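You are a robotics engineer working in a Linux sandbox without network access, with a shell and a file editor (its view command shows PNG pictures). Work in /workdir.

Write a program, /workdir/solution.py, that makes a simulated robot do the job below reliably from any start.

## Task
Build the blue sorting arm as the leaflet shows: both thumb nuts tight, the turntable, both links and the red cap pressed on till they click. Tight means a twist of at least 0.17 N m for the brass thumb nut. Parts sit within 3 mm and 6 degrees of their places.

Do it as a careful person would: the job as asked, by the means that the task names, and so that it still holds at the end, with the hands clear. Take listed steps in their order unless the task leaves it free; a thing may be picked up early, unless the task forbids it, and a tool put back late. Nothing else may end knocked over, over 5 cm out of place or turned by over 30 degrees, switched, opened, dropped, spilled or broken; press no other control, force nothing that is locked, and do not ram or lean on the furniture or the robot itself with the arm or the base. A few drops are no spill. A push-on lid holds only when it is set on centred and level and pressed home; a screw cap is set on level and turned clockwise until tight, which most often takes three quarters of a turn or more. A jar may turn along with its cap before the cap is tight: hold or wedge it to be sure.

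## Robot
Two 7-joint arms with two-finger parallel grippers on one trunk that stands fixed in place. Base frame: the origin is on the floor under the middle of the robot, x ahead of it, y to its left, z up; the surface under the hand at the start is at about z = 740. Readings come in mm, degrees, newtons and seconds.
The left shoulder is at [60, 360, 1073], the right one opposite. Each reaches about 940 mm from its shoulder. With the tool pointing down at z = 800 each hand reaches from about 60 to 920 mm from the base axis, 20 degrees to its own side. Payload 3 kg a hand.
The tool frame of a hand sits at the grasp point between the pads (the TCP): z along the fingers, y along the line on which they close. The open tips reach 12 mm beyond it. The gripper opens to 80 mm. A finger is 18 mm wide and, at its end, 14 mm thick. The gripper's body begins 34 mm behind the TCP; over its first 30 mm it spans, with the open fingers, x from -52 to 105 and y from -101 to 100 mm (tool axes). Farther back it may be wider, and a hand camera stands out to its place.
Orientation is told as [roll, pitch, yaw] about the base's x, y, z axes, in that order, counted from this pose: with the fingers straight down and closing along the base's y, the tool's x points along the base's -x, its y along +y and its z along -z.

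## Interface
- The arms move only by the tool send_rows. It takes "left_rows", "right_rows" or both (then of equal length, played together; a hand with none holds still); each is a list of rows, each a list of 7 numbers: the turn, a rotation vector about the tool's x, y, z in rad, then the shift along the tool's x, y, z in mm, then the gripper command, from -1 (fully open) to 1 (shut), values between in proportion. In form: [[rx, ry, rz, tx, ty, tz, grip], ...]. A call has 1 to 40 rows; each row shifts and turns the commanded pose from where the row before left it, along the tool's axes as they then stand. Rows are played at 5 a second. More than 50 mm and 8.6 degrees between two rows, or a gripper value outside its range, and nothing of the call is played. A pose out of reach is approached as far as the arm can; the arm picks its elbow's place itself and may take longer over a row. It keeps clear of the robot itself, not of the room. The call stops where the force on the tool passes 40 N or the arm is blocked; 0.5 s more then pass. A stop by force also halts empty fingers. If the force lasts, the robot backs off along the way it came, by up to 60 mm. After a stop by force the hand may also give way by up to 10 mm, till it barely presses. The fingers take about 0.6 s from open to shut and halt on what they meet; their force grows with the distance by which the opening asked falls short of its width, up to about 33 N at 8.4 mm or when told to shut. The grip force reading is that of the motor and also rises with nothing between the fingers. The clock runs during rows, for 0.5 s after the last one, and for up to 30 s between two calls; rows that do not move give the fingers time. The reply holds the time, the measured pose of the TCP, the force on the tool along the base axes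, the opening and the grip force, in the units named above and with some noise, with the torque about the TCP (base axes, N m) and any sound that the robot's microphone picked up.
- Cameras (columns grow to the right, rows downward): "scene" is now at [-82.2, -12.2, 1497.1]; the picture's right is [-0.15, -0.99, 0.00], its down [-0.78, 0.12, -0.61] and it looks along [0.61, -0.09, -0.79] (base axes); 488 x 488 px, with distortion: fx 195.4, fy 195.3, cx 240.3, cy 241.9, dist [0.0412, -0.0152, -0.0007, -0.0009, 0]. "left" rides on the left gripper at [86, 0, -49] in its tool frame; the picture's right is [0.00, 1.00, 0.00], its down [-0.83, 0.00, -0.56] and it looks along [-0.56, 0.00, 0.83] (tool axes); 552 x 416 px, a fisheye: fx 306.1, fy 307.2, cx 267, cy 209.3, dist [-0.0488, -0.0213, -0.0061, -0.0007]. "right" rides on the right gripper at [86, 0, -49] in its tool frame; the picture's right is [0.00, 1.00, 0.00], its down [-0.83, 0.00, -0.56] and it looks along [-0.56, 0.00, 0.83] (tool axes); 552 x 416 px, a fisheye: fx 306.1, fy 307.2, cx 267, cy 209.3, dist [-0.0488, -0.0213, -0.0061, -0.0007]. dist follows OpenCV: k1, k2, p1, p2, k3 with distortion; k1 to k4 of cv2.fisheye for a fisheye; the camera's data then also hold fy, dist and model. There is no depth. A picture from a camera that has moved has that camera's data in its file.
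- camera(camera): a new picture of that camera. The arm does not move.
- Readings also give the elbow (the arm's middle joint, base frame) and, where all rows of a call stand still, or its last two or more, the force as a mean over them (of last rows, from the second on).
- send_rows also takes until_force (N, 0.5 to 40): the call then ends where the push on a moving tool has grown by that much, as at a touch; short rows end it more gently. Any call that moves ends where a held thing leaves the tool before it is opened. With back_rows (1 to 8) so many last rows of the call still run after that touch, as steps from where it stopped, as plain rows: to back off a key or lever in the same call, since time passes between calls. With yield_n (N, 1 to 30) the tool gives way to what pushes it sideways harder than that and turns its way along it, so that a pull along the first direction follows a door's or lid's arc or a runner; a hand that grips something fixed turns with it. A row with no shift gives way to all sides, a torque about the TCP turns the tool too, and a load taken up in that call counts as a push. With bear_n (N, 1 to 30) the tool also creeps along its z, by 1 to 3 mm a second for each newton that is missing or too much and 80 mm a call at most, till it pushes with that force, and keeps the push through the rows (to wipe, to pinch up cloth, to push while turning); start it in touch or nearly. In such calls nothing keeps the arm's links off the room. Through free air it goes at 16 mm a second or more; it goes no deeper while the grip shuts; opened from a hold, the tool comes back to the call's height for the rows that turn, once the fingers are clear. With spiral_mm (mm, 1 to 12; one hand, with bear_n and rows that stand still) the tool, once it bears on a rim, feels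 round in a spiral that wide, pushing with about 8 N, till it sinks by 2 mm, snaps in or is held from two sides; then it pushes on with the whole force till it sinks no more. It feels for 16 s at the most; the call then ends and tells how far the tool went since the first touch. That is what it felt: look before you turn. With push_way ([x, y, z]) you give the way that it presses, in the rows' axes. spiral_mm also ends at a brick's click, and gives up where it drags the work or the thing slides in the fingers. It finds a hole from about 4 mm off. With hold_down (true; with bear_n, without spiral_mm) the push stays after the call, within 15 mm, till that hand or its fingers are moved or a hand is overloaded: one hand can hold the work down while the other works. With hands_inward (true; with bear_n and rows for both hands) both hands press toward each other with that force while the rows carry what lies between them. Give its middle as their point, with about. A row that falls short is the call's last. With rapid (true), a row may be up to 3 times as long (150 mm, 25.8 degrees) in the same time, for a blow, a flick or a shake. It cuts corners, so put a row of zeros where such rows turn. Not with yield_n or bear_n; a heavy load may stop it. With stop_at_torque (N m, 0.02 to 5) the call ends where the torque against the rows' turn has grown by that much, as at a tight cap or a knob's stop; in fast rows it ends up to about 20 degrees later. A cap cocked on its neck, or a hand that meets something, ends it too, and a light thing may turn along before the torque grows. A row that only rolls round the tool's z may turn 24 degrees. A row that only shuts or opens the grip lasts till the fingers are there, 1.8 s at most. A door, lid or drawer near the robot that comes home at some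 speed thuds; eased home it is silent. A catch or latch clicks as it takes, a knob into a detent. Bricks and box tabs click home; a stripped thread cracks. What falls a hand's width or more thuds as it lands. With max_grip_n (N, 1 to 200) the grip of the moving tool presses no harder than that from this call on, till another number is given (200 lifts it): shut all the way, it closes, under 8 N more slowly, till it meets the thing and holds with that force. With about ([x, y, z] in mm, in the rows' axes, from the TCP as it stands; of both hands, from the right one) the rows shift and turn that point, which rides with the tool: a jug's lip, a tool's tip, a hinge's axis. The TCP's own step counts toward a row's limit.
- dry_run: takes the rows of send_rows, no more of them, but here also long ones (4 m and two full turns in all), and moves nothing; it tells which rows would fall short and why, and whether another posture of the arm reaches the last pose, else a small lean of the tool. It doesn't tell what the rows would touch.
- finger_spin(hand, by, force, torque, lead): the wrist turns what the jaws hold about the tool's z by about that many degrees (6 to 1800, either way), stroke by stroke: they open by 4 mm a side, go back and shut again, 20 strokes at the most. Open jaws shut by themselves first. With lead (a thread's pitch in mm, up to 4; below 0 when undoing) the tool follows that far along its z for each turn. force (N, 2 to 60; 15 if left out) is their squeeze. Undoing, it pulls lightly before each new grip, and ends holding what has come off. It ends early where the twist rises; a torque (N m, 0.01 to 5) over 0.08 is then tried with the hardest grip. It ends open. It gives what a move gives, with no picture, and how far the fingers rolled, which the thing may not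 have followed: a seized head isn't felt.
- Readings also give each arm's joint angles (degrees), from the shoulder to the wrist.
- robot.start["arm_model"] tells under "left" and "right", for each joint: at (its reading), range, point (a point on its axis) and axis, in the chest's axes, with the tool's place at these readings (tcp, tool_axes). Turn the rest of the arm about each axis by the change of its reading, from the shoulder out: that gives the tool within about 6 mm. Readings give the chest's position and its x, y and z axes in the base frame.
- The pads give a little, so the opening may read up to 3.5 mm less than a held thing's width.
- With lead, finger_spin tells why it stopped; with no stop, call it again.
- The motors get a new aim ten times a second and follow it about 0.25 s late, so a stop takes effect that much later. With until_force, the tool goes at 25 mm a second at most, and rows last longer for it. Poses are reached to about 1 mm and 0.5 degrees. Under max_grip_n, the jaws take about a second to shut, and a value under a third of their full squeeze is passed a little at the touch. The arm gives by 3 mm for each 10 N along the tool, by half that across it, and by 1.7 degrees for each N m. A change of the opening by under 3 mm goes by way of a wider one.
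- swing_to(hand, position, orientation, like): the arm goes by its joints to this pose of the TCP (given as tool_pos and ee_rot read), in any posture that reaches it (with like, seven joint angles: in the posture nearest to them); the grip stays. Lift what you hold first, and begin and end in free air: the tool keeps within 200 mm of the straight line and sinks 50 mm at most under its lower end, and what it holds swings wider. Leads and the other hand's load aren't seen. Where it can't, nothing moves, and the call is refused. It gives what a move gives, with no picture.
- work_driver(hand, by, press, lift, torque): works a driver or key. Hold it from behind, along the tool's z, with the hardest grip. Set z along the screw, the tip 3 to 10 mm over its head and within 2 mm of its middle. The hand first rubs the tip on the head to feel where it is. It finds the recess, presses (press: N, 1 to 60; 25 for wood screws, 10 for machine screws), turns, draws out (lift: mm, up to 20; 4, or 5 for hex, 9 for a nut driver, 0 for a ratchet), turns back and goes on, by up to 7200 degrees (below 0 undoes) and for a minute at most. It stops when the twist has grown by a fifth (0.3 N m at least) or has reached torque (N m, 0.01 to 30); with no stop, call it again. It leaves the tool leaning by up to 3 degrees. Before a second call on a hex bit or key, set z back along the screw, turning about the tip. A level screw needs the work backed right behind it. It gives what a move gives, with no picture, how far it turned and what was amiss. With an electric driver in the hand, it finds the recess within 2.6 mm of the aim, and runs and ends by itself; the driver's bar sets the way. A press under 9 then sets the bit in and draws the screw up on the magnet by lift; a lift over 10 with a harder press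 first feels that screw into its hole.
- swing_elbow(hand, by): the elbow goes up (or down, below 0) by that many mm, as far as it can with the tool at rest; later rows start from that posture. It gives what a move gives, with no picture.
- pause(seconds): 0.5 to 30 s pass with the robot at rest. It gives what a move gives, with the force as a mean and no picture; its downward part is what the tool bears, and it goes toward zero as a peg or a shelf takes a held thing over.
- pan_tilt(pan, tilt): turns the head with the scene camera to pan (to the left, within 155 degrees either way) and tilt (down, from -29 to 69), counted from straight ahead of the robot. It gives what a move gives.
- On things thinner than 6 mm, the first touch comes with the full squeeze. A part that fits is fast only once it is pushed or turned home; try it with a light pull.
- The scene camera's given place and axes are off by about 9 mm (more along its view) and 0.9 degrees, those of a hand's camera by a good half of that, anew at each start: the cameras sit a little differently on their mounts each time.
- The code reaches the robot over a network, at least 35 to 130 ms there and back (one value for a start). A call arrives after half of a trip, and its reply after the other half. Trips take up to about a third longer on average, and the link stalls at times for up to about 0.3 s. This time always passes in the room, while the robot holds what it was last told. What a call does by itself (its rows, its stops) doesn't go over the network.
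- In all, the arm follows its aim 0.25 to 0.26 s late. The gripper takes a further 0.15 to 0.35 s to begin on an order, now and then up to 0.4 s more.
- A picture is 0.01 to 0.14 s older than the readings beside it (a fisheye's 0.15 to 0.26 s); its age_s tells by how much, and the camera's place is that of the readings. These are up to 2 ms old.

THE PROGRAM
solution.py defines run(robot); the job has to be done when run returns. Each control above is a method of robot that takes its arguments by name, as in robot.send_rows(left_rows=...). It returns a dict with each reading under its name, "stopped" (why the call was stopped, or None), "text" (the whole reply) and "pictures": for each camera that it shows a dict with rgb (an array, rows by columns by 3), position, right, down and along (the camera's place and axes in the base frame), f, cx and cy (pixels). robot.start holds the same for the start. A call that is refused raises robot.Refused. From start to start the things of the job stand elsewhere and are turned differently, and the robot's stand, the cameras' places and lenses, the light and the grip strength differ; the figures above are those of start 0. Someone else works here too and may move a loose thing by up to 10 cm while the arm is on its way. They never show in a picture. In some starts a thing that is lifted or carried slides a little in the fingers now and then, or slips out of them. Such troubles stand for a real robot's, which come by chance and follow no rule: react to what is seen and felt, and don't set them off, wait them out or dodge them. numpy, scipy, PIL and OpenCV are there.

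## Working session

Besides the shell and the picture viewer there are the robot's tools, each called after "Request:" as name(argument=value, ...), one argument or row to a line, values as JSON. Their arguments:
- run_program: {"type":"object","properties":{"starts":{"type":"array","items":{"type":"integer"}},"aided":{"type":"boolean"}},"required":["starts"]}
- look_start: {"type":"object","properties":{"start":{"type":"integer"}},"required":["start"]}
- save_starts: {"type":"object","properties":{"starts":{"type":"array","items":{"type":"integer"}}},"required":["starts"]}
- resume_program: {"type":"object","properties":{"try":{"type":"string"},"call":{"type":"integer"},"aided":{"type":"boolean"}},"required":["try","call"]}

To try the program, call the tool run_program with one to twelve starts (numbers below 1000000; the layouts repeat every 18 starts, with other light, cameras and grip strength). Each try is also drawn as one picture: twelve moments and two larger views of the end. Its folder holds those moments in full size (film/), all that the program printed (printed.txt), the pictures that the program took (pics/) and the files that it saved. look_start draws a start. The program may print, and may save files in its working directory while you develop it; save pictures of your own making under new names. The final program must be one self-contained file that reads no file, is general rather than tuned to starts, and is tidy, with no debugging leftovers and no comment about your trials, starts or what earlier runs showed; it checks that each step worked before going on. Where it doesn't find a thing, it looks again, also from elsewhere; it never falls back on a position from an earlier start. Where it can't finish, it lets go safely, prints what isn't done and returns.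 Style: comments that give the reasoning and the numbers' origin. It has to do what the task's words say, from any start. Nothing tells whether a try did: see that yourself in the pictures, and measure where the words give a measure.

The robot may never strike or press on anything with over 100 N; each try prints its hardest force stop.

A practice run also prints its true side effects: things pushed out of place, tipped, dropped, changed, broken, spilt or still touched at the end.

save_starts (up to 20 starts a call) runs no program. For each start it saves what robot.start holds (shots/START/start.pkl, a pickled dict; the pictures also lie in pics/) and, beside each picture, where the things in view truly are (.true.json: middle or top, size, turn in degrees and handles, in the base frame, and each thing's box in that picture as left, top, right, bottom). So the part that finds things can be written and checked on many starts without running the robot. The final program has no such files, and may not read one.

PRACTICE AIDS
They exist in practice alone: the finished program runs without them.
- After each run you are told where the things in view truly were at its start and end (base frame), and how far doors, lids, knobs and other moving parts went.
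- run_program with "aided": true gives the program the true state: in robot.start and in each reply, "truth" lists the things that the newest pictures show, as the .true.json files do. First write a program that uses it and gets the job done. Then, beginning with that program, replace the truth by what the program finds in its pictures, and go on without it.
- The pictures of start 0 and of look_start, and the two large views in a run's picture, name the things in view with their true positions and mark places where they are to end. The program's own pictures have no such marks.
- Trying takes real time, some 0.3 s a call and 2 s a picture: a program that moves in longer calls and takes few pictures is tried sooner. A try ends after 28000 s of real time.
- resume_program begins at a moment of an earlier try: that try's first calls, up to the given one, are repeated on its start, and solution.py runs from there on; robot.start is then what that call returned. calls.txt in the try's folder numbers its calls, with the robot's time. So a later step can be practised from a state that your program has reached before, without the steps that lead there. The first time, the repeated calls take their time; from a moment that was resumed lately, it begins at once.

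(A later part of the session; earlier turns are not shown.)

```bash
cd /workdir; cat src/50_*.py src/55_*.py
```

```text
# --------------------------------------------------------------------------------------------
# The hand cameras
# --------------------------------------------------------------------------------------------

# Range of hues and least saturation.  The board is a blue of under 0.3, the racks an orange of under 0.55.
HUES = {'blue': (214, 255, 0.33), 'brass': (37, 65, 0.42), 'orange': (16, 39, 0.6), 'red': (-20, 14, 0.42)}


class Camera:
    """A fisheye on a gripper.  Its given place is some mm off, so the mount gets calibrated."""

    def __init__(self, picture, tool):
        axes = Rotation.from_matrix(np.array([picture[k] for k in ('right', 'down', 'along')]).T).as_matrix()
        self.given = self.mount = inv(tool) @ frame(axes, picture['position'])
        self.focal = np.array([picture['f'], picture['fy']])
        self.centre = np.array([picture['cx'], picture['cy']])
        self.lens = np.r_[np.array(picture['dist'])[::-1], 1]
        self.size = np.array(picture['rgb'].shape[1::-1])
        self.field = 0.97 * self.focal[0]   # the picture is black beyond one focal length from its centre

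    def project(self, local):
        off = np.hypot(local[..., 0], local[..., 1]) + 1e-9
        theta = np.arctan2(off, local[..., 2])
        scale = np.where(theta < 1.3, theta * np.polyval(self.lens, theta ** 2), 3.0) / off
        return self.centre + self.focal * scale[..., None] * local[..., :2]

    def rays(self, pixels):
        flat = (pixels - self.centre) / self.focal
        theta = bent = norm(flat)
        for _ in range(8):
            theta = np.minimum(bent / np.polyval(self.lens, theta ** 2), 1.3)
        return np.concatenate([unit(flat) * np.sin(theta)[..., None], np.cos(theta)[..., None]], -1)

    def covers(self, pixels, margin=4):
        return (((pixels > margin) & (pixels < self.size - 1 - margin)).all(-1)
                & (norm(pixels - self.centre) < self.field - margin))


@functools.lru_cache(maxsize=64)
def hand_shape(opening, own):
    """The gripper as something that blocks the view; its own camera sees only fingers and palm."""
    middles, halves = (part[:4 if own else 6] for part in hand_boxes(opening, opening))
    middles, halves = np.vstack([middles, middles[:3] * (1, -1, 1)]), np.vstack([halves, halves[:3]])
    return Shape([box(*zip(middle - half, middle + half)) for middle, half in zip(middles, halves)])


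def hidden(points, eye, things):
    """Which points the things hide from the eye."""
    hid = np.zeros(len(points), bool)
    sights = unit(points - eye)
    for thing in things:
        middle = thing.middle - eye
        passing = ~hid & (middle @ middle - np.maximum(sights @ middle, 0) ** 2 < thing.shape.radius ** 2)
        if passing.any() and thing.shape is not BOARD:
            back = inv(thing.pose)
            hid[passing] = thing.shape.hides(apply(back, points[passing]), apply(back, eye))
    return hid


class View:
    """A picture, with the camera and the tool pose that took it and the hands that may be in it."""

    def __init__(self, rgb, camera, tool, hands):
        self.camera, self.tool, self.hands = camera, tool, hands
        # Exposure differs from picture to picture: bring the brighter parts of the table to one level.
        image = cv2.GaussianBlur(rgb.astype(np.float32), (0, 0), 0.6)
        self.image = image * np.float32(160 / np.percentile(image[:290:3, 60:-60:3].mean(2), 75))

    @property
    def pose(self):
        return self.tool @ self.camera.mount

    @property
    def eye(self):
        return self.pose[:3, 3]

    def project(self, points):
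        return self.camera.project(apply(inv(self.pose), points))

    def rays(self, pixels):
        return self.camera.rays(pixels) @ self.pose[:3, :3].T

    def at_height(self, pixels, z):
        rays = self.rays(pixels)
        return self.eye + rays * ((z - self.eye[2]) / np.minimum(rays[..., 2:], -0.05))

    def sees(self, points, things=()):
        return self.camera.covers(self.project(points)) & ~hidden(points, self.eye, [*self.hands, *things])

    def trace(self, thing, others):
        """The thing's visible edges: points, their pixels, the normals there, and their lengths in pixels."""
        lines = thing.shape.lines(apply(inv(thing.pose), self.eye))
        points = apply(thing.pose, lines[:, :3])
        seen = self.sees(points, [thing, *others])
        points = points[seen]
        pixels = self.project(points)
        along = self.project(points + lines[seen, 3:] @ thing.pose[:3, :3].T * 0.1) - pixels
        return points, pixels, unit(along[:, ::-1] * (-1, 1)), norm(along) * 10 * thing.shape.step

    def match(self, pixels, normals, reach):
        """How far along each normal the picture has its likeliest edge, and how clear that is (0 to 1).

        Grain makes slopes of 2 or 3 grey levels a pixel; from 10 on, an edge counts in full.
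        """
        steps = np.arange(-reach - 1, reach + 1.01, 0.5)
        along = normals[:, None, ::-1] * (-1, 1)
        across = pixels[:, None] + normals[:, None] * steps[:, None]
        profile = sum(cv2.remap(self.image, (across + along * side).astype(np.float32), None, cv2.INTER_CUBIC)
                      for side in (-1.2, 0, 1.2)) / 3
        slope = norm(profile[:, 2:] - profile[:, :-2])
        before, here, after, steps = slope[:, :-2], slope[:, 1:-1], slope[:, 2:], steps[2:-2]
        peaks = (here >= after) & (here > before) & (here > 2)
        best = np.argmax(peaks * np.sqrt(here) * np.exp(-0.5 * (steps / (0.6 * reach)) ** 2), 1)
        a, b, c, found = (v[np.arange(len(best)), best] for v in (before, here, after, peaks))
        return (steps[best] + 0.25 * found * (a - c) / np.minimum(a - 2 * b + c, -1e-6),
                found * np.clip((b - 2) / 8, 0, 1))

    def tensor(self):
        """Products of the picture's slopes (xx, xy, yy), summed over the colours."""
        dx, dy = (cv2.Sobel(self.image, -1, *order) / 8 for order in ((1, 0), (0, 1)))
        return np.dstack([(dx * dx).sum(2), (dx * dy).sum(2), (dy * dy).sum(2)])

    def edge_maps(self):
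        """How clear an edge each pixel has, for each of eight directions of its normal."""
        xx, xy, yy = cv2.split(self.tensor)
        clear = np.clip((np.sqrt(xx + yy) - 3) / 8, 0, 1)
        twice = np.arctan2(2 * xy, xx - yy)
        return [clear * np.clip(2 * np.cos(twice - k * math.pi / 4) - 0.8, 0, 1) for k in range(8)]

    @functools.lru_cache(maxsize=32)
    def tint(self, colour):
        """Which pixels have a part's colour.  Steel mirrors its surroundings, so it is told by its corners."""
        hue, saturation, value = cv2.split(cv2.cvtColor(self.image, cv2.COLOR_RGB2HSV))
        if colour in HUES:
            first, last, least = HUES[colour]
            return ((hue - first) % 360 < last - first) & (saturation > least) & (value > 20)
        if colour == 'steel':
            xx, xy, yy = cv2.split(cv2.GaussianBlur(self.tensor, (0, 0), 3))
            return ((xx + yy) / 2 - np.hypot((xx - yy) / 2, xy) > 12) & (saturation < 0.4)
        # Black and white are judged against what is round them, since the arms cast deep shadows.
        patch = np.ones((round(70 * self.camera.focal[0] / max(self.eye[2] - TABLE, 120)),) * 2)
        if colour == 'black':
            ground = cv2.morphologyEx(cv2.medianBlur(value, 5), cv2.MORPH_CLOSE, patch)
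            return (value < 0.68 * ground) & (value < 125) & (ground > 100) & (saturation < 0.45)
        red = cv2.medianBlur(np.ascontiguousarray(self.image[..., 0]), 5)
        return (red > 1.1 * cv2.morphologyEx(red, cv2.MORPH_OPEN, patch)) & (saturation < 0.2)

    def covered(self, things, colour=None, within=math.inf):
        """The pixels that show these things, with a small margin.  Parts may lie on the base's plate.

        colour, within: only their solids of that colour, or as near as that to the eye.
        """
        mask = np.zeros(self.image.shape[:2], np.uint8)
        for thing in [*things, *self.hands]:
            for body in thing.shape.bodies[thing.shape in (BASE, BOARD) and not colour:]:
                if colour not in (None, body.colour or colour) or norm(apply(thing.pose, body.corners.mean(0)) - self.eye) > within:
                    continue
                pixels = self.project(apply(thing.pose, body.outline))
                pixels = pixels[norm(pixels - self.camera.centre) < 1.3 * self.camera.field]
                if len(pixels) > 2:
                    cv2.fillConvexPoly(mask, cv2.convexHull(pixels.round().astype(np.int32)), 1)
        return cv2.dilate(mask, np.ones((5, 5))) > 0


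def agreement(thing, views, others, slack=1.0):
    """The share of the thing's visible edges that the pictures show, and their length in pixels."""
    shown = length = 1e-6
    for view in views:
        _, pixels, normals, lengths = view.trace(thing, others)
        if len(pixels):
            miss, clear = view.match(pixels, normals, 3)
            shown += lengths @ (clear * np.exp(-0.5 * (miss / slack) ** 2))
            length += lengths.sum()
    return shown / length, length


def fit(things, views, others, spread, reaches=(6, 4, 3, 2, 2), axes=SAME, offset=(0, 0, 0), cameras=()):
    """Move the things, as one body, till their edges lie on those in the pictures.

    spread: how far they may be from their present pose (three shifts, three turns, in the given axes).
    reaches: how many pixels to search in each round, beginning at the given offset.
    The mounts of the given cameras are fitted too.
    """
    for thing in things:
        thing.pose = shift(offset) @ thing.pose
    home = frame(axes[:3, :3], things[0].middle)
    # The task gives the error of a hand camera's mount as about 5 mm and 0.5 degrees.
    spread = np.r_[spread, [4, 4, 4, 0.6, 0.6, 0.6] * len(cameras)].reshape(-1, 6)
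    stiffness = (spread * np.repeat([1, math.pi / 180], 3)).ravel() ** -2.0
    moved = np.concatenate([offset @ axes[:3, :3], np.zeros(3), *[untwist(inv(c.given) @ c.mount) for c in cameras]])
    for reach in reaches:
        rates, misses, weights = [np.zeros((0, len(moved)))], [[]], [[]]
        for view, thing in itertools.product(views, things):
            points, pixels, normals, lengths = view.trace(thing, [t for t in things + others if t is not thing])
            if not len(points):
                continue
            miss, clear = view.match(pixels, normals, reach)
            slope = ((view.project(points[:, None] + 0.1 * np.eye(3)) - pixels[:, None]) @ normals[..., None])[..., 0] * 10
            rate = np.zeros((len(points), len(moved)))
            for i, (pose, sign) in enumerate([(home, 1)] + [(view.pose, -(c is view.camera)) for c in cameras]):
                pull = sign * slope @ pose[:3, :3]
                rate[:, 6 * i:6 * i + 6] = np.c_[pull, np.cross(apply(inv(pose), points), pull)]
            rates.append(rate)
            misses.append(miss)
            weights.append(clear * np.minimum(lengths, 8) / 8)   # neighbouring pixels err alike
        rates, misses, weights = (np.concatenate(v) for v in (rates, misses, weights))
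        step = np.zeros(len(moved))
        for width in (0.6, 0.4, 0.3, 0.25, 0.25):
            trust = weights / (1 + ((rates @ step - misses) / (width * reach)) ** 2) ** 2 / (0.3 * reach) ** 2
            step = np.linalg.solve(rates.T * trust @ rates + np.diag(stiffness),
                                   rates.T @ (trust * misses) - stiffness * moved)
        moved += step
        motion = home @ twist(step[:6]) @ inv(home)
        home = frame(home[:3, :3], apply(motion, home[:3, 3]))
        for thing in things:
            thing.pose = motion @ thing.pose
        for camera, change in zip(cameras, step[6:].reshape(-1, 6)):
            camera.mount = camera.mount @ twist(change)


def merit(share, length):
    """Shown edges count for a pose and missing ones against it, so that of two poses with one
    outline the one wins that also explains the holes and steps."""
    return (share - 0.45) * length


def refine(thing, views, others, spread, axes=SAME, hop=3.5):
    """Fit a thing from its present pose and from a few beside it, since a fit can catch on the
    wrong one of two parallel edges.  Returns the share of its edges that the pictures show."""
    start, best = thing.pose, None
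    hops = [k * hop * axes[:3, i] for i in range(3) if spread[i] > hop / 2 for k in BOTH]
    for offset in [np.zeros(3)] + hops:
        thing.pose = start
        fit([thing], views, others, spread, axes=axes, offset=offset)
        found = agreement(thing, views, others)
        if best is None or merit(*found) > merit(*best[0]) + 0.02 * found[1]:
            best = found, thing.pose
    thing.pose = best[1]
    return best[0][0]
# --------------------------------------------------------------------------------------------
# Finding a part whose place is not known
# --------------------------------------------------------------------------------------------

FREE = (12, 12, 12, 15, 15, 15)   # spread for the fit of a part that may lie anyhow


def ranked(found):
    """Tuples in the order of the scores that they begin with, the best first."""
    return sorted(found, key=lambda f: -f[0])


def plan_view(layer, views, known, middle, reach, height):
    """A level grid of 4 mm cells round a point, and for each cell the mean of what layer(view) shows there."""
    steps = np.arange(-reach, reach, 4.0)
    grid = np.dstack([*np.meshgrid(middle[0] + steps, middle[1] + steps), np.full((len(steps),) * 2, height)])
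    hits, looks = np.zeros((2, *grid.shape[:2]), np.float32)
    for view in views:
        pixels = view.project(grid).astype(np.float32)
        free = ~view.covered(known)
        weight = view.camera.covers(pixels) * (300 / norm(grid - view.eye)) ** 2
        hits += weight * cv2.remap(np.float32(free * layer(view)), pixels, None, cv2.INTER_LINEAR)
        looks += weight * (cv2.remap(np.float32(free), pixels, None, cv2.INTER_LINEAR) + 0.3)
    return grid, hits / (looks + 0.02)


def peaks(heat, spacing, count, least):
    """Cells (row, column) with the highest values, down to a fifth of the best."""
    least = max(least, 0.2 * heat.max())
    for _ in range(count):
        row, column = np.unravel_index(np.argmax(heat), heat.shape)
        if heat[row, column] >= least:
            yield row, column
            cv2.circle(heat, (int(column), int(row)), round(spacing), 0, -1)


def patches(kind, views, known, board, middle, reach):
    """The places within reach of a point where the views show the part's colour, the strongest first."""
    grid, shares = plan_view(lambda view: view.tint(kind.colour), views, known, middle, reach, TABLE + MAT + 9)
    # The table ends some 40 mm before the board.  The dark floor beyond makes a band along that
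    # edge, far longer than a black part.
    if kind.colour == 'black':
        shares = cv2.morphologyEx(shares, cv2.MORPH_TOPHAT, np.ones((25, 1)))
    local = apply(inv(board), grid) - BOARD.middle
    shares[(abs(local[..., 0] - 20) > 240) | (abs(local[..., 1]) > 520)] *= 0.15
    size = min(kind.shape.radius, 45) / 4
    return [grid[cell] for cell in peaks(cv2.GaussianBlur(shares, (0, 0), 0.4 * size), size, 9, 0.04)]


def seek_base(views):
    """The base's pose, or None.  All round its plate the picture steps down in red, to the bluish board."""
    grid, red = plan_view(lambda view: view.image[..., 0], views, [], (600, 0), 560, TABLE + MAT + 8)
    level = cv2.GaussianBlur(np.log(red + 10), (0, 0), 1)
    slopes = np.dstack(np.gradient(level)[::-1]) * (cv2.erode(red, np.ones((7, 7))) > 30)[..., None]
    plate = BASE.bodies[0].corners
    length, width = np.ptp(plate, axis=0)[:2]
    yaws = range(0, 180, 4)
    scores = np.zeros((len(yaws), *red.shape), np.float32)
    for (i, yaw), side in itertools.product(enumerate(yaws), range(4)):
        out, along = spin(Z, yaw + 90 * side)[:2, :2].T
        depth, span = (width, length) if side % 2 else (length, width)
        steps = np.pad(np.clip(-slopes @ out / 0.025, -1, 1), 40)
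        for column, row in np.round((out * depth / 2 + along * span * np.linspace(-0.45, 0.45, 10)[:, None]) / 4).astype(int):
            scores[i] += steps[40 + row:, 40 + column:][:len(red), :len(red)] / 40
    found = [(0.65, None)]
    for row, column in peaks(scores.max(0), 8, 4, 0.3):
        for over in (0, 180):
            turn = spin(Z, yaws[scores[:, row, column].argmax()] + over)
            base = Thing(BASE, shift(*grid[row, column, :2], TABLE + MAT) @ turn @ shift(-plate.mean(0) * (1, 1, 0)))
            fit([base], views, [], (20, 20, 10, 1, 1, 10), (14, 10, 8, 6, 4, 3, 2, 2))
            found.append((agreement(base, views, [], 1.5)[0], base.pose))
    pose = ranked(found)[0][1]
    return None if pose is None else shift(*pose[:2, 3], TABLE + MAT) @ spin(Z, bearing(pose[:3, 0]))


def seek_leaflet(views, board):
    """The leaflet's pose: its foot is the first long edge behind the board.  Unseen, it is taken to be right there."""
    feet = np.array([[board @ shift(x, 0, -MAT) @ spin(Z, yaw) for yaw in np.arange(-15, 15.1, 0.75)]
                     for x in np.arange(BOARD.high[0] + 16, 300, 2)])
    points = moved(feet, np.linspace(-150, 150, 40)[:, None] * Y)
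    hits, looks = np.zeros((2, *feet.shape[:2]))
    for view in views:
        pixels = view.project(points.reshape(len(points), -1, 3)).astype(np.float32)
        seen = view.camera.covers(pixels) * cv2.remap(np.float32(~view.covered([])), pixels, None, cv2.INTER_NEAREST)
        clear = seen * cv2.remap(np.max(view.edge_maps(), 0), pixels, None, cv2.INTER_LINEAR)
        hits, looks = (total + v.reshape(points.shape[:3]).sum(2) for total, v in ((hits, clear), (looks, seen)))
    scores = hits / (looks + 10)
    row = np.argmax(scores.max(1) > max(0.75 * scores.max(), 0.3))
    foot = feet[row, scores[row].argmax() if row else 20]
    trials = [Thing(LEAFLET, foot @ shift(0, y, 0) @ LEAFLET_LEAN) for y in range(-60, 61, 3)]
    return shift(-2 * foot[:3, 0]) @ max(trials, key=lambda trial: agreement(trial, views, [], 2.0)[0]).pose


def slide_merits(kind, poses, view, place, unclear):
    """How well poses about a place suit a picture, when slid across it by up to 7 strides each way.

    unclear: where the eight maps of its edges, and that of the part's colour, tell nothing.
    Returns the slides in pixels, and for each the merits of the poses.
    """
    shape = kind.shape
    lines, counts = shape.aspects
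    aspect = np.argmax(((view.eye - moved(poses, shape.middle[None])) @ poses[:, :3, :3])[:, 0] @ ALL_ROUND.T, 1)
    pixels = view.project(moved(poses, lines[aspect, :, :3]))
    along = view.project(moved(poses, lines[aspect, :, :3] + 0.1 * lines[aspect, :, 3:])) - pixels
    layers = np.round(np.arctan2(along[..., 0], -along[..., 1]) * 8 / math.pi).astype(int) % 8
    pixels = np.concatenate([pixels, view.project(moved(poses, kind.marrow))], 1)
    layers = np.c_[layers, np.full((len(poses), len(kind.marrow)), 8)]

    # Yaws are 10 degrees apart, so an edge may be off by a twelfth of the radius: the maps are spread by that.
    stride = max(2, round(shape.radius / 12 * view.camera.focal[0] / norm(place - view.eye)))
    maps = [cv2.blur(cv2.dilate(m, np.ones((stride + 1 | 1,) * 2)), (stride | 1,) * 2) for m in view.edge_maps()]
    maps = np.array(maps + [view.tint(kind.colour) | (kind.colour == 'steel')], np.float32)
    outside = ~view.camera.covers(np.dstack(np.mgrid[:maps.shape[1], :maps.shape[2]][::-1]))
    maps = np.where(unclear | outside, np.float32(0.3), maps)
    slides = stride * np.array(list(itertools.product(range(-7, 8), repeat=2)))
    maps = np.pad(maps, ((0, 0), *[(14 * stride,) * 2] * 2), constant_values=0.3)
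    pixels = np.clip(pixels.round().astype(int), -7 * stride, view.camera.size - 1 + 7 * stride) + 14 * stride
    index = (layers * maps.shape[1] + pixels[..., 1]) * maps.shape[2] + pixels[..., 0]
    weights = np.r_[np.full(64, 1 / 64), np.full(len(kind.marrow), 0.5 / len(kind.marrow))]
    scores = np.array([maps.ravel()[index + row * maps.shape[2] + column] @ weights for column, row in slides])
    return slides, (scores - 0.75) * (counts[aspect] / counts.mean()) ** 0.5


def distinct(kind, poses, count):
    """The first so many of the poses that are not much like an earlier one."""
    found = []
    for pose in poses:
        if all(np.greater(apart(kind.nearest(pose, other), other, kind.centre), (8, 22)).any() for other in found):
            found.append(pose)
            if len(found) == count:
                break
    return found


def lying_guesses(kind, view, known, place, floor):
    """Of the part's lies on the floor near a place, those that suit one picture best."""
    poses, leans = kind.lies
    poses = shift(*place[:2], floor) @ poses
    slides, merits = slide_merits(kind, poses, view, place, view.covered(known))
    best = np.argsort(leans / 1000 - merits.max(0))[:300]
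    centres = moved(poses[best], kind.centre[None])[:, 0]
    ends = view.at_height(view.project(centres) + slides[merits[:, best].argmax(0)], centres[:, 2:])
    return distinct(kind, (shift(move) @ pose for move, pose in zip(ends - centres, poses[best])), 6)


def free_guesses(kind, views, known, place):
    """Of all turns of the part, at all points round a place, those that suit the pictures best together."""
    rolls = np.array([spin(Z, roll) for roll in range(0, 360 // len(kind.alike) * (1 + kind.flips), 15)])
    poses = shift(place) @ np.vstack([align(Z, way) @ rolls for way in ALL_ROUND]) @ shift(-kind.shape.middle)
    moves = np.array(list(itertools.product(np.linspace(-0.5, 0.5, 11) * kind.shape.radius, repeat=3)))
    total = 0
    for view in views:
        hiding = view.covered(known, within=norm(place - view.eye) - 10)
        slides, merits = slide_merits(kind, poses, view, place, np.array([hiding] * 8 + [hiding | view.covered(known, kind.colour)]))
        total += merits[cKDTree(slides).query(view.project(place + moves) - view.project(place))[1]]
    return distinct(kind, (shift(moves[total[:, i].argmax()]) @ poses[i] for i in np.argsort(-total.max(0))[:300]), 10)


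def clumps(kind, views, known, middle, reach):
    """Points in the space round a place that have the part's colour in the views, where no known thing explains it."""
    steps = np.arange(-reach, reach, 5.0)
    grid = np.stack(np.meshgrid(middle[0] + steps, middle[1] + steps, TABLE + np.arange(10, 170, 5.0)), -1)
    heat = 0
    for view in views:
        # The colour speaks for a point, though little where a known thing has it too, or far from any
        # edge, as in a shadow.  Its lack speaks against it, though little where a known thing may be in front.
        busy = np.minimum(3 * cv2.GaussianBlur(np.max(view.edge_maps(), 0), (0, 0), 4), 1)
        signs = np.where(view.tint(kind.colour), busy * (1 - 0.8 * view.covered(known, kind.colour)),
                         0.9 * view.covered(known) - 1)
        pixels = view.project(grid).astype(np.float32).reshape(len(steps), -1, 2)
        heat += view.camera.covers(pixels) * cv2.remap(np.float32(signs), pixels, None, cv2.INTER_NEAREST)
    size = min(kind.shape.radius, 45)
    heat, grid = gaussian_filter(np.maximum(heat, 0).reshape(grid.shape[:3]) ** 2, 0.3 * size / 5).ravel(), grid.reshape(-1, 3)
    for _ in range(6):
        place = grid[heat.argmax()]
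        yield place
        heat[norm(grid - place) < size] = 0


def colour_share(kind, pose, views, known):
    """The share of a part's visible pixels that have its colour."""
    points, hits, count = apply(pose, kind.marrow), 0, 1e-6
    for view in views:
        columns, rows = view.project(points[view.sees(points, known)]).round().astype(int).T
        hits, count = hits + view.tint(kind.colour)[rows, columns].sum(), count + len(rows)
    return hits / count


def plausible(kind, pose, views, known):
    """Whether a part at that pose would have its colour in the pictures, room for itself and something to lie on."""
    points, marrow = apply(pose, kind.shape.cloud), apply(pose, kind.marrow)
    bottom = points[:, 2].min()
    borne = bottom < TABLE + 25 or cKDTree(points).query(
        np.vstack([apply(t.pose, t.shape.cloud) for t in known]), distance_upper_bound=8)[0].min() < 8
    # The board is left out, since a fit to one far picture may well sink into it.
    sunk = sum((SOLID_LEAFLET if t.shape is LEAFLET else t.shape).inside(apply(inv(t.pose), marrow)).mean()
               for t in known if t.shape is not BOARD)
    return (borne and bottom > TABLE - 4 and sunk < 0.25
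            and (kind.colour == 'steel' or colour_share(kind, pose, views, known) > 0.4))


def slid(part, gripped, tool, views, known):
    """The pose that suits the views best for a part that may have slid in the fingers, after a score for it.

    It can only have turned between the pads and sunk along them; the less, the likelier.
    """
    def score(trial, share):
        return share - np.dot(apart(trial.pose, gripped, part.kind.centre), (1 / 250, 1 / 600))

    closing, spread, found = tool[:3, 1], (6, 0.5, 6, 2, 12, 2), []
    for turn, sunk in itertools.product((0, -13, 13, -26, 26, -42, 42), (0, 6, 12, 18, 25)):
        trial = Thing(part.shape, shift(sunk * (closing * closing[2] - Z)) @ spin(closing, turn, tool[:3, 3]) @ gripped)
        fit([trial], views, known, spread, (9, 6, 4, 3, 2), tool)
        found.append((score(trial, agreement(trial, views, known)[0]), trial))
    found = [(score(trial, refine(trial, views, known, spread, tool, 5)), trial)
             for _, trial in ranked(found)[:3]]
    best, trial = ranked(found)[0]
    return best, trial.pose


def hole_votes(pose, views, known):
    """For each view that faces an end of the cap: positive if it speaks for the hole being where the pose has it.

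    The hole has an eighth less red than the ring round it, or still less; the top has as much.
    """
    ring, votes = YAWS[:, :3, 0], []
    for view, (sign, height) in itertools.product(views, ((1, 0), (-1, CAP.shape.high[2]))):
        points = moved(pose, np.array([radius * ring + height * Z for radius in (1.3, 5)]))
        if angle(-sign * pose[:3, 2], view.eye - points[0, 0]) < 68 and view.sees(points[1], known).all():
            middle, rim = cv2.remap(view.image, view.project(points).astype(np.float32), None, cv2.INTER_LINEAR)[..., 0].mean(1)
            votes.append(sign * np.clip(1 - middle / rim - 0.06, -0.1, 0.1))
    return votes


def nearest_views(views, place, count):
    return sorted((v for v in views if v.sees(place[None])[0]), key=lambda v: norm(v.eye - place))[:count]


def best_fit(kind, guesses, views, known):
    """Of guesses at a pose, the one that suits the views best once fitted, as (merit, share of shown edges, pose)."""
    found = []
    for pose in guesses:
        trial = Thing(kind.shape, pose)
        reach = np.clip(kind.shape.radius / 5 * views[0].camera.focal[0] / norm(views[0].eye - trial.middle), 4, 12)
        fit([trial], views, known, FREE, np.geomspace(reach, 2, 7).round())
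        found.append((merit(*agreement(trial, views, known)), trial))
    best = (-math.inf, 0, None)
    for _, trial in ranked(found)[:3]:
        refine(trial, views, known, FREE, trial.pose)
        share, length = agreement(trial, views, known)
        if merit(share, length) > best[0] and plausible(kind, trial.pose, views, known):
            best = merit(share, length), share, trial.pose
    return best


def search_floor(kind, views, known, place, floor, hints):
    """The best fit of a part that lies on the floor near a place, or is at one of the hinted poses."""
    views = nearest_views(views, place, 3)
    guesses = [pose for view in views[:2] for pose in lying_guesses(kind, view, known, place, floor)]
    hints = [pose for pose in hints if views and norm(apply(pose, kind.shape.middle) - place) < kind.shape.radius + 40]
    return best_fit(kind, guesses + hints, views, known)


def search_space(kind, views, known, place):
    """The best fit of a part that is turned anyhow near a place, as when it leans on another or lies on top."""
    return best_fit(kind, free_guesses(kind, views, known, place), views, known)
```

```bash
cd /workdir; cat src/60_*.py src/70_*.py
```

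```text
# --------------------------------------------------------------------------------------------
# Looking
# --------------------------------------------------------------------------------------------

ALLOWED = np.array([3.0, 6.0])   # mm and degrees by which a part may be off its place, from the task


def pointing(place, yaw=0, pitch=0):
    """A tool pose with level fingers; a positive pitch lifts the camera."""
    return shift(place) @ spin(Z, yaw) @ spin(Y, pitch) @ POINTING_DOWN


class Eyes:
    """Takes the hand cameras where they see well, and keeps the room's things up to date."""

    def __init__(self, room):
        self.room = room
        self.active = room.arms[0]   # the arm at work; the other is parked
        self.build_views = []        # the latest pictures of the build

    def use(self, arm):
        self.park(self.room.other(arm))
        self.active = arm

    def park(self, arm):
        """Take a hand out of the way.  One that has no way out can stay, since the other arm keeps clear of it."""
        parking = self.room.parking(arm)
        if not arm.near(parking, 30, 10) and not self.room.travel_anyhow(arm, parking):
            print(f'the {arm.side} hand has no clear way out')

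    def picture(self, arm):
        rgb = arm.robot.camera(camera=arm.side)['pictures'][arm.side]['rgb']
        return View(rgb, arm.camera, arm.pose, [a.hand(a is arm) for a in self.room.arms])

    def look(self, arm, points, distance, earlier=(), but=None, turned=0):
        """A picture of the points from about that distance, from another side than the earlier views.

        turned: by how much the hand should also be turned from those views.  None if there is no way.
        """
        room, camera, target = self.room, arm.camera, points.mean(0)
        # The fingers fill the lower third of the picture, so the target is put above the middle.
        spots = [apply(camera.mount, reach * camera.rays(camera.centre + pixel))
                 for pixel in ((0, -55), (-100, -40), (100, -40)) for reach in (distance, 1.35 * distance)]
        turns = [pointing(target, yaw, pitch) for yaw in range(-180, 180, 20) for pitch in (-35, -18, 0, 20)]
        tools = np.array([turn @ shift(-spot) for turn in turns for spot in spots])
        joints, spare = arm.chain.solve(tools)
        eyes = (tools @ camera.mount)[:, :3, 3]
        cost = (np.degrees(abs(joints - arm.joints)).sum(1) / 200 + np.maximum(20 - spare, 0) / 20
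                + 3 * np.log(norm(eyes - target)))
        for view in earlier:
            cost += np.maximum(45 - angle(eyes - target, view.eye - target), 0) / 12
            cost += np.maximum(turned - angle(tools[:, :3, 1], view.tool[:3, 1]), 0) / 20
        free = np.flatnonzero(spare > 3)
        if len(free):
            free = free[room.gaps(arm, tools[free], joints[free]) > 14]
        blocking = [t for t in room.things(but) if t is not room.board] + [room.other(arm).hand(False)]
        best = []
        for i in sorted(free, key=lambda i: cost[i]):
            if len(best) < 20 or cost[i] < best[4][0]:
                hand = Thing(arm.hand(True).shape, tools[i])
                best = sorted([*best, (cost[i] + 6 * hidden(points, eyes[i], [hand, *blocking]).mean(), i)])
        return next((self.picture(arm) for _, i in best[:20] if room.travel(arm, tools[i])), None)

    def close_views(self, points, distance, but=None, count=2, earlier=()):
        """The earlier pictures and some more of the points, all from different sides, by the arm that is better placed."""
        def effort(arm):
            return abs(norm(points.mean(0) - arm.chain.shoulder) - 500) - 120 * (arm is self.active)

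        views, count = [*earlier], len(earlier) + count
        for arm in sorted(self.room.arms, key=effort):
            self.use(arm)
            while len(views) < count and (view := self.look(arm, points, distance, views, but)):
                views.append(view)
            if len(views) == count:
                return views
        raise Trouble('there is no place to look from')

    def overviews(self, arm, places):
        """Pictures from high above the places, with the camera lifted so as to look nearly straight down."""
        self.use(arm)
        views = []
        for x, y in places:
            poses = [pointing((x - back, y, TABLE + 310), 0, pitch) for back, pitch in ((0, 15), (50, 0), (110, -15))]
            if any(self.room.travel(arm, pose) for pose in poses):
                views.append(self.picture(arm))
        return views

    def sweep(self, arm):
        """Overviews of the arm's half of the board and the table beside it."""
        side = np.sign(arm.chain.shoulder[1])
        return self.overviews(arm, apply(self.room.base.pose, [(-40, 330 * side, 0), (0, 60 * side, 0)])[:, :2])

    def survey(self):
        """Find the base, calibrate both cameras on it, and find the parts."""
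        room, views = self.room, []
        for thing in (room.base, *room.parts):
            thing.pose = None
        for arm in room.arms[::-1]:
            side = np.sign(arm.chain.shoulder[1])
            for place in ((560, 200 * side), (500, 0), (660, 60 * side), (450, 400 * side)):
                if room.base.pose is None:
                    views = self.overviews(arm, [place])
                    room.base.pose = seek_base(views) if views else None
        if room.base.pose is None:
            raise Trouble('the base is not to be found')
        self.lay_out(views)
        close = []
        for arm in room.arms[::-1]:
            views += self.sweep(arm)
            # Views with the hand turned different ways tell the mount's error from the base's place.
            own = []
            while len(own) < 4 and (view := self.look(arm, room.base.marks + Z, 200, own, room.base, 60)):
                own.append(view)
            close += own
        cameras = [arm.camera for arm in room.arms]
        fit([room.base], views + close, [], (10, 10, 0.3, 0.1, 0.1, 3), (24, 18, 14, 10, 8, 6, 4, 3, 2, 2, 2),
            cameras=cameras)
        if any(agreement(room.base, [v for v in views + close if v.camera is c], [])[0] < 0.6 for c in cameras):
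            raise Trouble('the cameras do not agree on the base')
        self.lay_out(views)
        self.build_views = close[-2:]

        racked = [part for part in room.parts if part.rack is not None]
        for part in racked:
            part.pose = room.board.pose @ part.rack
        for part in racked:
            if refine(part, nearest_views(views + close, part.middle, 4), room.things(part), (3, 3, 1, 3, 3, 3)) < 0.5:
                part.pose = None
        doubtful = []
        for part in sorted(room.lost(), key=lambda p: (p.kind.colour == 'steel', -p.shape.radius)):
            _, share, part.pose = self.candidates(part, views + close, room.board.middle, 520)[0]
            if part.pose is not None and share < 0.7:
                doubtful.append(part)
        for part in doubtful:
            self.measure(part)
        self.find_lost()

    def lay_out(self, views):
        """The base, as it stands at first, tells where the board and its racks are."""
        room = self.room
        room.board.pose = room.racks.pose = room.base.pose
        room.leaflet.pose = seek_leaflet(views, room.board.pose)

    def candidates(self, part, views, middle, reach):
        """Fits of a part to the patches of its colour on the floor, the best first."""
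        room, known, found = self.room, self.room.things(part), [(-math.inf, 0, None)]
        for place in patches(part.kind, views, known, room.board.pose, middle, reach):
            if not any(share > 0.65 and norm(apply(pose, part.shape.middle) - place) < part.shape.radius
                       for _, share, pose in found):
                found.append(search_floor(part.kind, views, known, place, room.floor(place), room.nests(part)))
        return ranked(found)

    def all_candidates(self, part, views, middle, reach):
        """The same with the fits off the floor, which need close views from several sides."""
        known = self.room.things(part)
        return self.candidates(part, views, middle, reach) + [
            search_space(part.kind, views, known, place) for place in clumps(part.kind, views, known, middle, reach)]

    def find_lost(self):
        """Look for each lost part where it was last seen, then all over the table."""
        room, wide = self.room, []
        for part in room.lost():
            if part.last_seen is not None and self.find_near(part, part.last_seen):
                continue
            wide = wide or [view for arm in room.arms for view in self.sweep(arm)]
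            if not self.confirm(part, self.candidates(part, wide, room.board.middle, 600), 0.35):
                places = patches(part.kind, wide, room.things(), room.board.pose, room.board.middle, 600)
                part.missing = not any(self.find_near(part, place) for place in places[:2])

    def find_near(self, part, place):
        """Look from three sides for a part within 200 mm of a place: on the floor, on other things, and in its nests."""
        spot = np.array([*place[:2], TABLE + 20])
        views = self.close_views(spot + 40 * np.vstack([np.eye(3, 3), -np.eye(2, 3)]), 230, count=3)
        self.recheck(views)
        nested = best_fit(part.kind, self.room.nests(part), views, self.room.things(part))
        return self.confirm(part, [nested, *self.all_candidates(part, views, spot, 200)], 0.5)

    def confirm(self, part, fits, least):
        """Whether a close look finds the part at one of the best fits, of those with at least that share."""
        for pose in distinct(part.kind, (pose for _, share, pose in ranked(fits) if share > least), 3):
            part.pose = pose
            if self.measure(part):
                return True
        return False

    def measure(self, part):
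        """Take two close pictures of a loose part and fit its pose; False, and the part lost, if it isn't there."""
        room, kind, start = self.room, part.kind, part.pose
        views = self.close_views(part.marks, 130 + part.shape.radius, part)
        known, place = room.things(part), part.middle
        if part.rack is not None:
            racked = room.board.pose @ part.rack
            if np.less(apart(kind.nearest(start, racked), racked, kind.centre), (6, 12)).all():
                part.pose = racked
                if refine(part, views, known, (2, 2, 0.3, 1.5, 1.5, 2), racked) > 0.55:
                    return True
        part.pose = start
        refine(part, views, known, FREE, start)
        share, length = agreement(part, views, known)
        found = [search_floor(kind, views, known, place, room.floor(place), room.nests(part))]
        if plausible(kind, part.pose, views, known):
            found.append((merit(share, length), share, part.pose))
        shown = max(f[1] for f in found)
        if shown < 0.65:   # a right fit mostly shows more of the edges than that
            found += self.all_candidates(part, views, place, part.shape.radius + 15)
        _, share, pose = ranked(found)[0]
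        # Among so many turns of the part some fit by chance, so these alone have to show more.
        if share < (0.5 if shown > 0.5 else 0.65):
            part.lose(place)
            return False
        # A part that is all but at rest on the floor is taken to be so, unless the pictures object.
        part.pose = kind.levelled(pose)
        part.pose = shift(0, 0, room.floor(part.middle) - part.bottom) @ part.pose
        if np.greater(apart(kind.nearest(part.pose, pose), pose, kind.centre), (3, 9)).any() \
                or refine(part, views, known, (3, 3, 0.05, 0.05, 0.05, 5)) < share - 0.04:
            part.pose = pose
        if kind is CAP:
            self.tell_ends(part, views)
        part.pose, part.missing = kind.rolled(part.pose), False
        return True

    def tell_ends(self, cap, views):
        """The cap's outline is the same both ways up; look till an end shows which way it lies."""
        known = self.room.things(cap)
        while abs(sum(hole_votes(cap.pose, views, known))) < 0.05 and len(views) < 5:
            views = self.close_views(cap.marks, 130, cap, 1, views)
        if sum(hole_votes(cap.pose, views, known)) < 0:
            cap.pose = cap.pose @ spin(Y, 180, cap.shape.middle)

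    def shown(self, part, views):
        """The share of a known part's edges that the views show about where it should be, and their length."""
        trial, known = Thing(part.shape, part.pose), self.room.things(part)
        fit([trial], views, known, (3, 3, 0.7, 1.5, 1.5, 4), (4, 3, 2))
        return agreement(trial, views, known, 1.5)

    def check(self, view, part):
        """Just before a grip: are the part and its loose neighbours still where they were measured?"""
        room, measured, middle = self.room, part.pose, part.middle
        for other in room.parts:
            if other.pose is not None and not other.fitted and norm(other.middle - middle) < 170 \
                    and view.sees(other.marks).mean() > 0.7:
                share, length = self.shown(other, [view])
                if length > 60 and share < 0.35 and (other.kind.colour == 'steel' or colour_share(
                        other.kind, other.pose, [view], room.things(other)) < 0.4):
                    other.lose()
        if room.lost():
            raise Trouble(f'the {room.lost()[0].name} is not where it was')
        trial = Thing(part.shape, measured)
        share = refine(trial, [view], room.things(part), (3, 3, 0.3, 0.5, 0.5, 5))
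        distance, turn = apart(part.kind.nearest(trial.pose, measured), measured, part.kind.centre)
        # This one picture may mislead: it is overruled when the part is measured at the same place again.
        doubted, part.doubted = part.doubted, middle
        if (share < 0.4 or distance > 2.5 or turn > 5) and (doubted is None or norm(doubted - middle) > 2):
            raise Trouble('it has moved since it was measured')
        part.doubted = None

    def recheck(self, views):
        """A part that only rests in its place can be knocked out by later work: verify any that the views miss."""
        for part in self.room.parts:
            if part.fitted and not part.fast:
                share, length = self.shown(part, views)
                if length > 200 and share < 0.45:
                    self.verify(part)

    def measure_build(self, views):
        """Fit the base and all that is on it as one body, since it slides on the board under some 14 N."""
        room, built = self.room, self.room.built()
        others, before = [t for t in room.things() if t not in built], [t.pose for t in built]
        found = []
        for play, reaches in ((2, (4, 3, 2, 2)), (12, (24, 16, 10, 6, 4, 3, 2, 2))):
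            if not found or found[0][0] < 0.55:
                for thing, pose in zip(built, before):
                    thing.pose = pose
                fit(built, views, others, (play, play, 0.1, 0.05, 0.05, play / 3), reaches)
                found.append((agreement(room.base, views, built[1:] + others)[0] - play / 200, [t.pose for t in built]))
        for thing, pose in zip(built, ranked(found)[0][1]):
            thing.pose = pose

    def measure_mates(self, part, views):
        for mate in part.mates:
            fit([mate], views, self.room.things(mate), (1, 1, 0.3, 1, 1, 1), (3, 2, 2))

    def measure_hold(self, arm, thorough=False):
        """See how the part sits in the fingers; where it may have slid, the other hand's camera looks too."""
        room, part, gripped = self.room, arm.part, arm.pose @ arm.hold
        views, known = [self.picture(arm)], room.things()
        part.pose = gripped
        share = refine(part, views, known, (1.5, 0.3, 1.5, 1, 3, 1), arm.pose)
        rival, pose = slid(part, gripped, arm.pose, views, known)
        if (thorough or share < 0.5 or (rival > share and apart(pose, part.pose, part.kind.centre)[0] > 3)
                or np.greater(apart(part.kind.nearest(part.pose, gripped), gripped, part.kind.centre), (2, 3)).any()):
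            if second := self.second_view(room.other(arm), part, views):
                share, part.pose = slid(part, gripped, arm.pose, views + [second], known)
            elif rival > share + 0.04:
                share, part.pose = rival, pose
        if share < 0.37:
            part.pose = gripped
        arm.hold = inv(arm.pose) @ part.pose
        views[0].hands.append(Thing(part.shape, part.pose))
        return views[0]

    def second_view(self, arm, part, earlier):
        """A picture of a held part by the idle hand, from as near as the other hand lets it come; or None."""
        try:
            return self.look(arm, part.marks, 170 + part.shape.radius, earlier) or self.look(arm, part.marks, 320, earlier)
        except Trouble:
            return None
        finally:
            self.park(arm)

    def verify(self, part, raised=0):
        """Look whether a part sits in its place, or so many mm above it; one that doesn't counts as loose again."""
        room, views = self.room, []
        part.fitted = False
        for leeway in (1, part.leeway):
            views = self.build_views = self.close_views(part.marks, 140 + part.shape.radius, part, earlier=views)
            self.measure_build(views)
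            self.measure_mates(part, views)
            part.pose = goal = room.goal(part, raised)
            seen = refine(part, views, room.things(part), (2.5, 2.5, 2.5, 3, 3, 3), goal) > 0.45
            part.pose = part.kind.nearest(part.pose, goal)
            if seen and (room.off_goal(part, raised) < leeway * ALLOWED).all():
                part.fitted = True
                return True
        if not seen:
            part.lose(apply(goal, part.shape.middle))
        return False
# --------------------------------------------------------------------------------------------
# Choosing a grip
# --------------------------------------------------------------------------------------------

BACK = 56.0    # drawn back by this, the fingertips are 10 mm clear of anything that fits before the palm
SPARE = 8.0    # by how much the fingers open wider than the part


class Grips:
    """Ways to hold a part: tool poses in the part's axes, with the width held and a cost."""

    def __init__(self, tools, widths, costs):
        self.tools, self.widths, self.costs = np.array(tools), np.array(widths, float), np.array(costs, float)

    def tilts(self, shape, poses, slack=0):
        """For each pose of the part and each grip, how far the hand leans; infinite if too far, or into the floor."""
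        floor = min(Thing(shape, poses[0]).bottom, TABLE + MAT)
        ups, index = np.unique(poses[:, 2].round(5), axis=0, return_inverse=True)
        heights = (ups @ self.tools).swapaxes(0, 1)
        tilts = np.degrees(np.arccos(np.clip(-heights[..., 2], -1, 1)))
        fits = tilts < 76 + 5 * slack
        lowest = (heights[fits, :3] @ hand_corners(hand_boxes(0, 20)).T).min(1) + heights[fits, 3]
        fits[fits] = lowest > floor + 0.3 - slack
        return np.where(fits, tilts, np.inf)[index.ravel()]

    def usable(self, shape, poses):
        kept = np.isfinite(self.tilts(shape, poses)).any(0)
        return Grips(self.tools[kept], self.widths[kept], self.costs[kept])


@functools.lru_cache(maxsize=None)
def all_grips(kind):
    """Each of the kind's holds, from every 15 degrees round its closing axis, with the pads more or less on it."""
    offsets = np.array(list(itertools.product((0, -3, 3, -5.5, 5.5, -8, 8), [0], (0, 2, 4, 6, 8, 10, 11.5))))
    plane = np.array(list(itertools.product(np.arange(-20.5, 21), [0], np.arange(-20.5, 21))))
    found = []
    for point, axis, width, cost in kind.holds:
        first = shift(point) @ align(Y, axis)
        faces = [kind.shape.inside(apply(first, plane + k * (width / 2 - 0.9) * Y)) for k in BOTH]
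        contact = apply(first, plane[faces[0] & faces[1]])   # square millimetres where both pads would bear
        for turn, over in itertools.product(range(0, 360, 15), (0, 180)):
            tool = first @ spin(Y, turn) @ spin(Z, over)
            local = apply(inv(tool), contact) + offsets[:, None]
            areas = ((abs(local[..., 0]) < 9) & (abs(local[..., 2] - 0.5) < 11.5)).sum(1)
            found += [(tool @ shift(-offset), width, cost + 40 / (area + 5) + abs(offset) @ (0.22, 0, 0.07))
                      for offset, area in zip(offsets, areas) if area >= 10]
    return Grips(*zip(*found))


class Station:
    """A place where the part is taken or set down, in any of some poses, with the cost of each grip there.

    out: the way the part goes from there, or comes.  Costs are first guessed from the tool's tilt,
    and only the promising ones are worked out.  A grip that is already taken is judged less strictly.
    """

    def __init__(self, room, arm, part, grips, poses, out, prices=0, taking=False):
        self.room, self.arm, self.part, self.grips, self.out, self.taking = room, arm, part, grips, out, taking
        self.poses, self.slack = poses, 2.0 * (arm.part is part)
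        self.costs = grips.tilts(part.shape, poses, self.slack) / (40 if taking else 20) + np.reshape(prices, (-1, 1))
        for tool in arm.shunned:
            local = np.linalg.inv(poses) @ tool
            parallel = np.tensordot(local[:, :3, :3], grips.tools[:, :3, :3], [(1, 2)] * 2) > 2.85
            self.costs += 1.5 * parallel * (norm(local[:, None, :3, 3] - grips.tools[:, :3, 3]) < 12)
        self.known, self.parked = np.isinf(self.costs), room.parked(room.other(arm))

    def points(self):
        return self.room.cloud(self.poses[:, :3, 3], 190 + 2 * self.part.shape.radius, self.part)

    def work_out(self, columns):
        """Replace the best guesses for some grips by their true costs."""
        rows = np.argsort(np.where(self.known[:, columns], np.inf, self.costs[:, columns]), 0)[:12]
        rows, columns = (a[~self.known[rows, columns]] for a in np.broadcast_arrays(rows, columns))
        self.known[rows, columns] = True
        for width in np.unique(self.grips.widths[columns]):
            which = self.grips.widths[columns] == width
            grips = self.grips.tools[columns[which]]
            self.costs[rows[which], columns[which]] += self.cost(self.poses[rows[which]] @ grips, grips, width)

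    def cost(self, tools, grips, width):
        """The price of narrow gaps and of joints near their limits; infinite where the hand doesn't fit or reach."""
        room, chain = self.room, self.arm.chain
        costs, left = np.zeros(len(tools)), np.arange(len(tools))

        def charge(test, least, ample, price):
            nonlocal left
            if len(left):
                margin = test(left) + self.slack
                costs[left] += np.where(margin < least, np.inf, price * np.maximum(1 - margin / ample, 0))
                left = left[margin >= least]

        opened, shut = hand_boxes(width, width + SPARE, BACK), hand_boxes(width, width)
        points = self.points[norm(self.points - tools[:, :3, 3].mean(0)) < 200 + np.ptp(tools[:, :3, 3], axis=0).max()]
        charge(lambda i: room.corner_gap(tools[i], hand_corners(opened)), 0.3, 2, 0.4)
        if self.taking:   # all of the part but the faces that are held
            charge(lambda i: hand_gap(grips[i], hand_boxes(width + 6, width + SPARE, BACK), self.part.shape.cloud), 1.2, 3, 1)
        charge(lambda i: hand_gap(tools[i], opened, points), 1.0, 6, 2)
        for share in (0.4, 1):
            charge(lambda i: hand_gap(shift(share * self.out) @ tools[i], shut, points), 1.0, 4, 1)
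        joints = np.zeros((len(tools), 7))

        def reach(i):
            joints[i], spare = chain.solve(tools[i])
            ends = (tools[i] @ shift(-BACK * Z), shift(self.out) @ tools[i])
            return np.min([spare] + [chain.solve(end)[1] for end in ends], 0)

        charge(reach, 4, 25, 2)
        charge(lambda i: room.link_gap(self.arm, joints[i], self.parked), 8, 25, 1)
        return costs + 0.6 * ((joints[:, 6] - chain.middle[6]) / chain.span[6]) ** 2

    def best(self, column):
        """The tool's pose and the part's for a grip."""
        pose = self.poses[self.costs[:, column].argmin()]
        return pose @ self.grips.tools[column], pose


def best_grip(grips, stations, limit=math.inf):
    """The total cost and number of a grip within 0.5 of the cheapest, or None if there is none under the limit."""
    columns = np.arange(len(grips.costs))
    while True:
        totals = grips.costs + sum(s.costs.min(0) for s in stations)
        settled = np.all([s.known[s.costs.argmin(0), columns] for s in stations], 0)
        done, open_ = np.where(settled, totals, np.inf), np.where(settled, np.inf, totals)
        best = done.min(initial=math.inf)
        if open_.min(initial=math.inf) >= min(best - 0.5, limit):
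            return (best, done.argmin()) if best < limit else None
        batch = np.argsort(open_)[:60]
        for station in stations:
            batch = batch[~settled[batch] & (grips.costs[batch] + sum(s.costs[:, batch].min(0) for s in stations) < limit)]
            station.work_out(batch)
```

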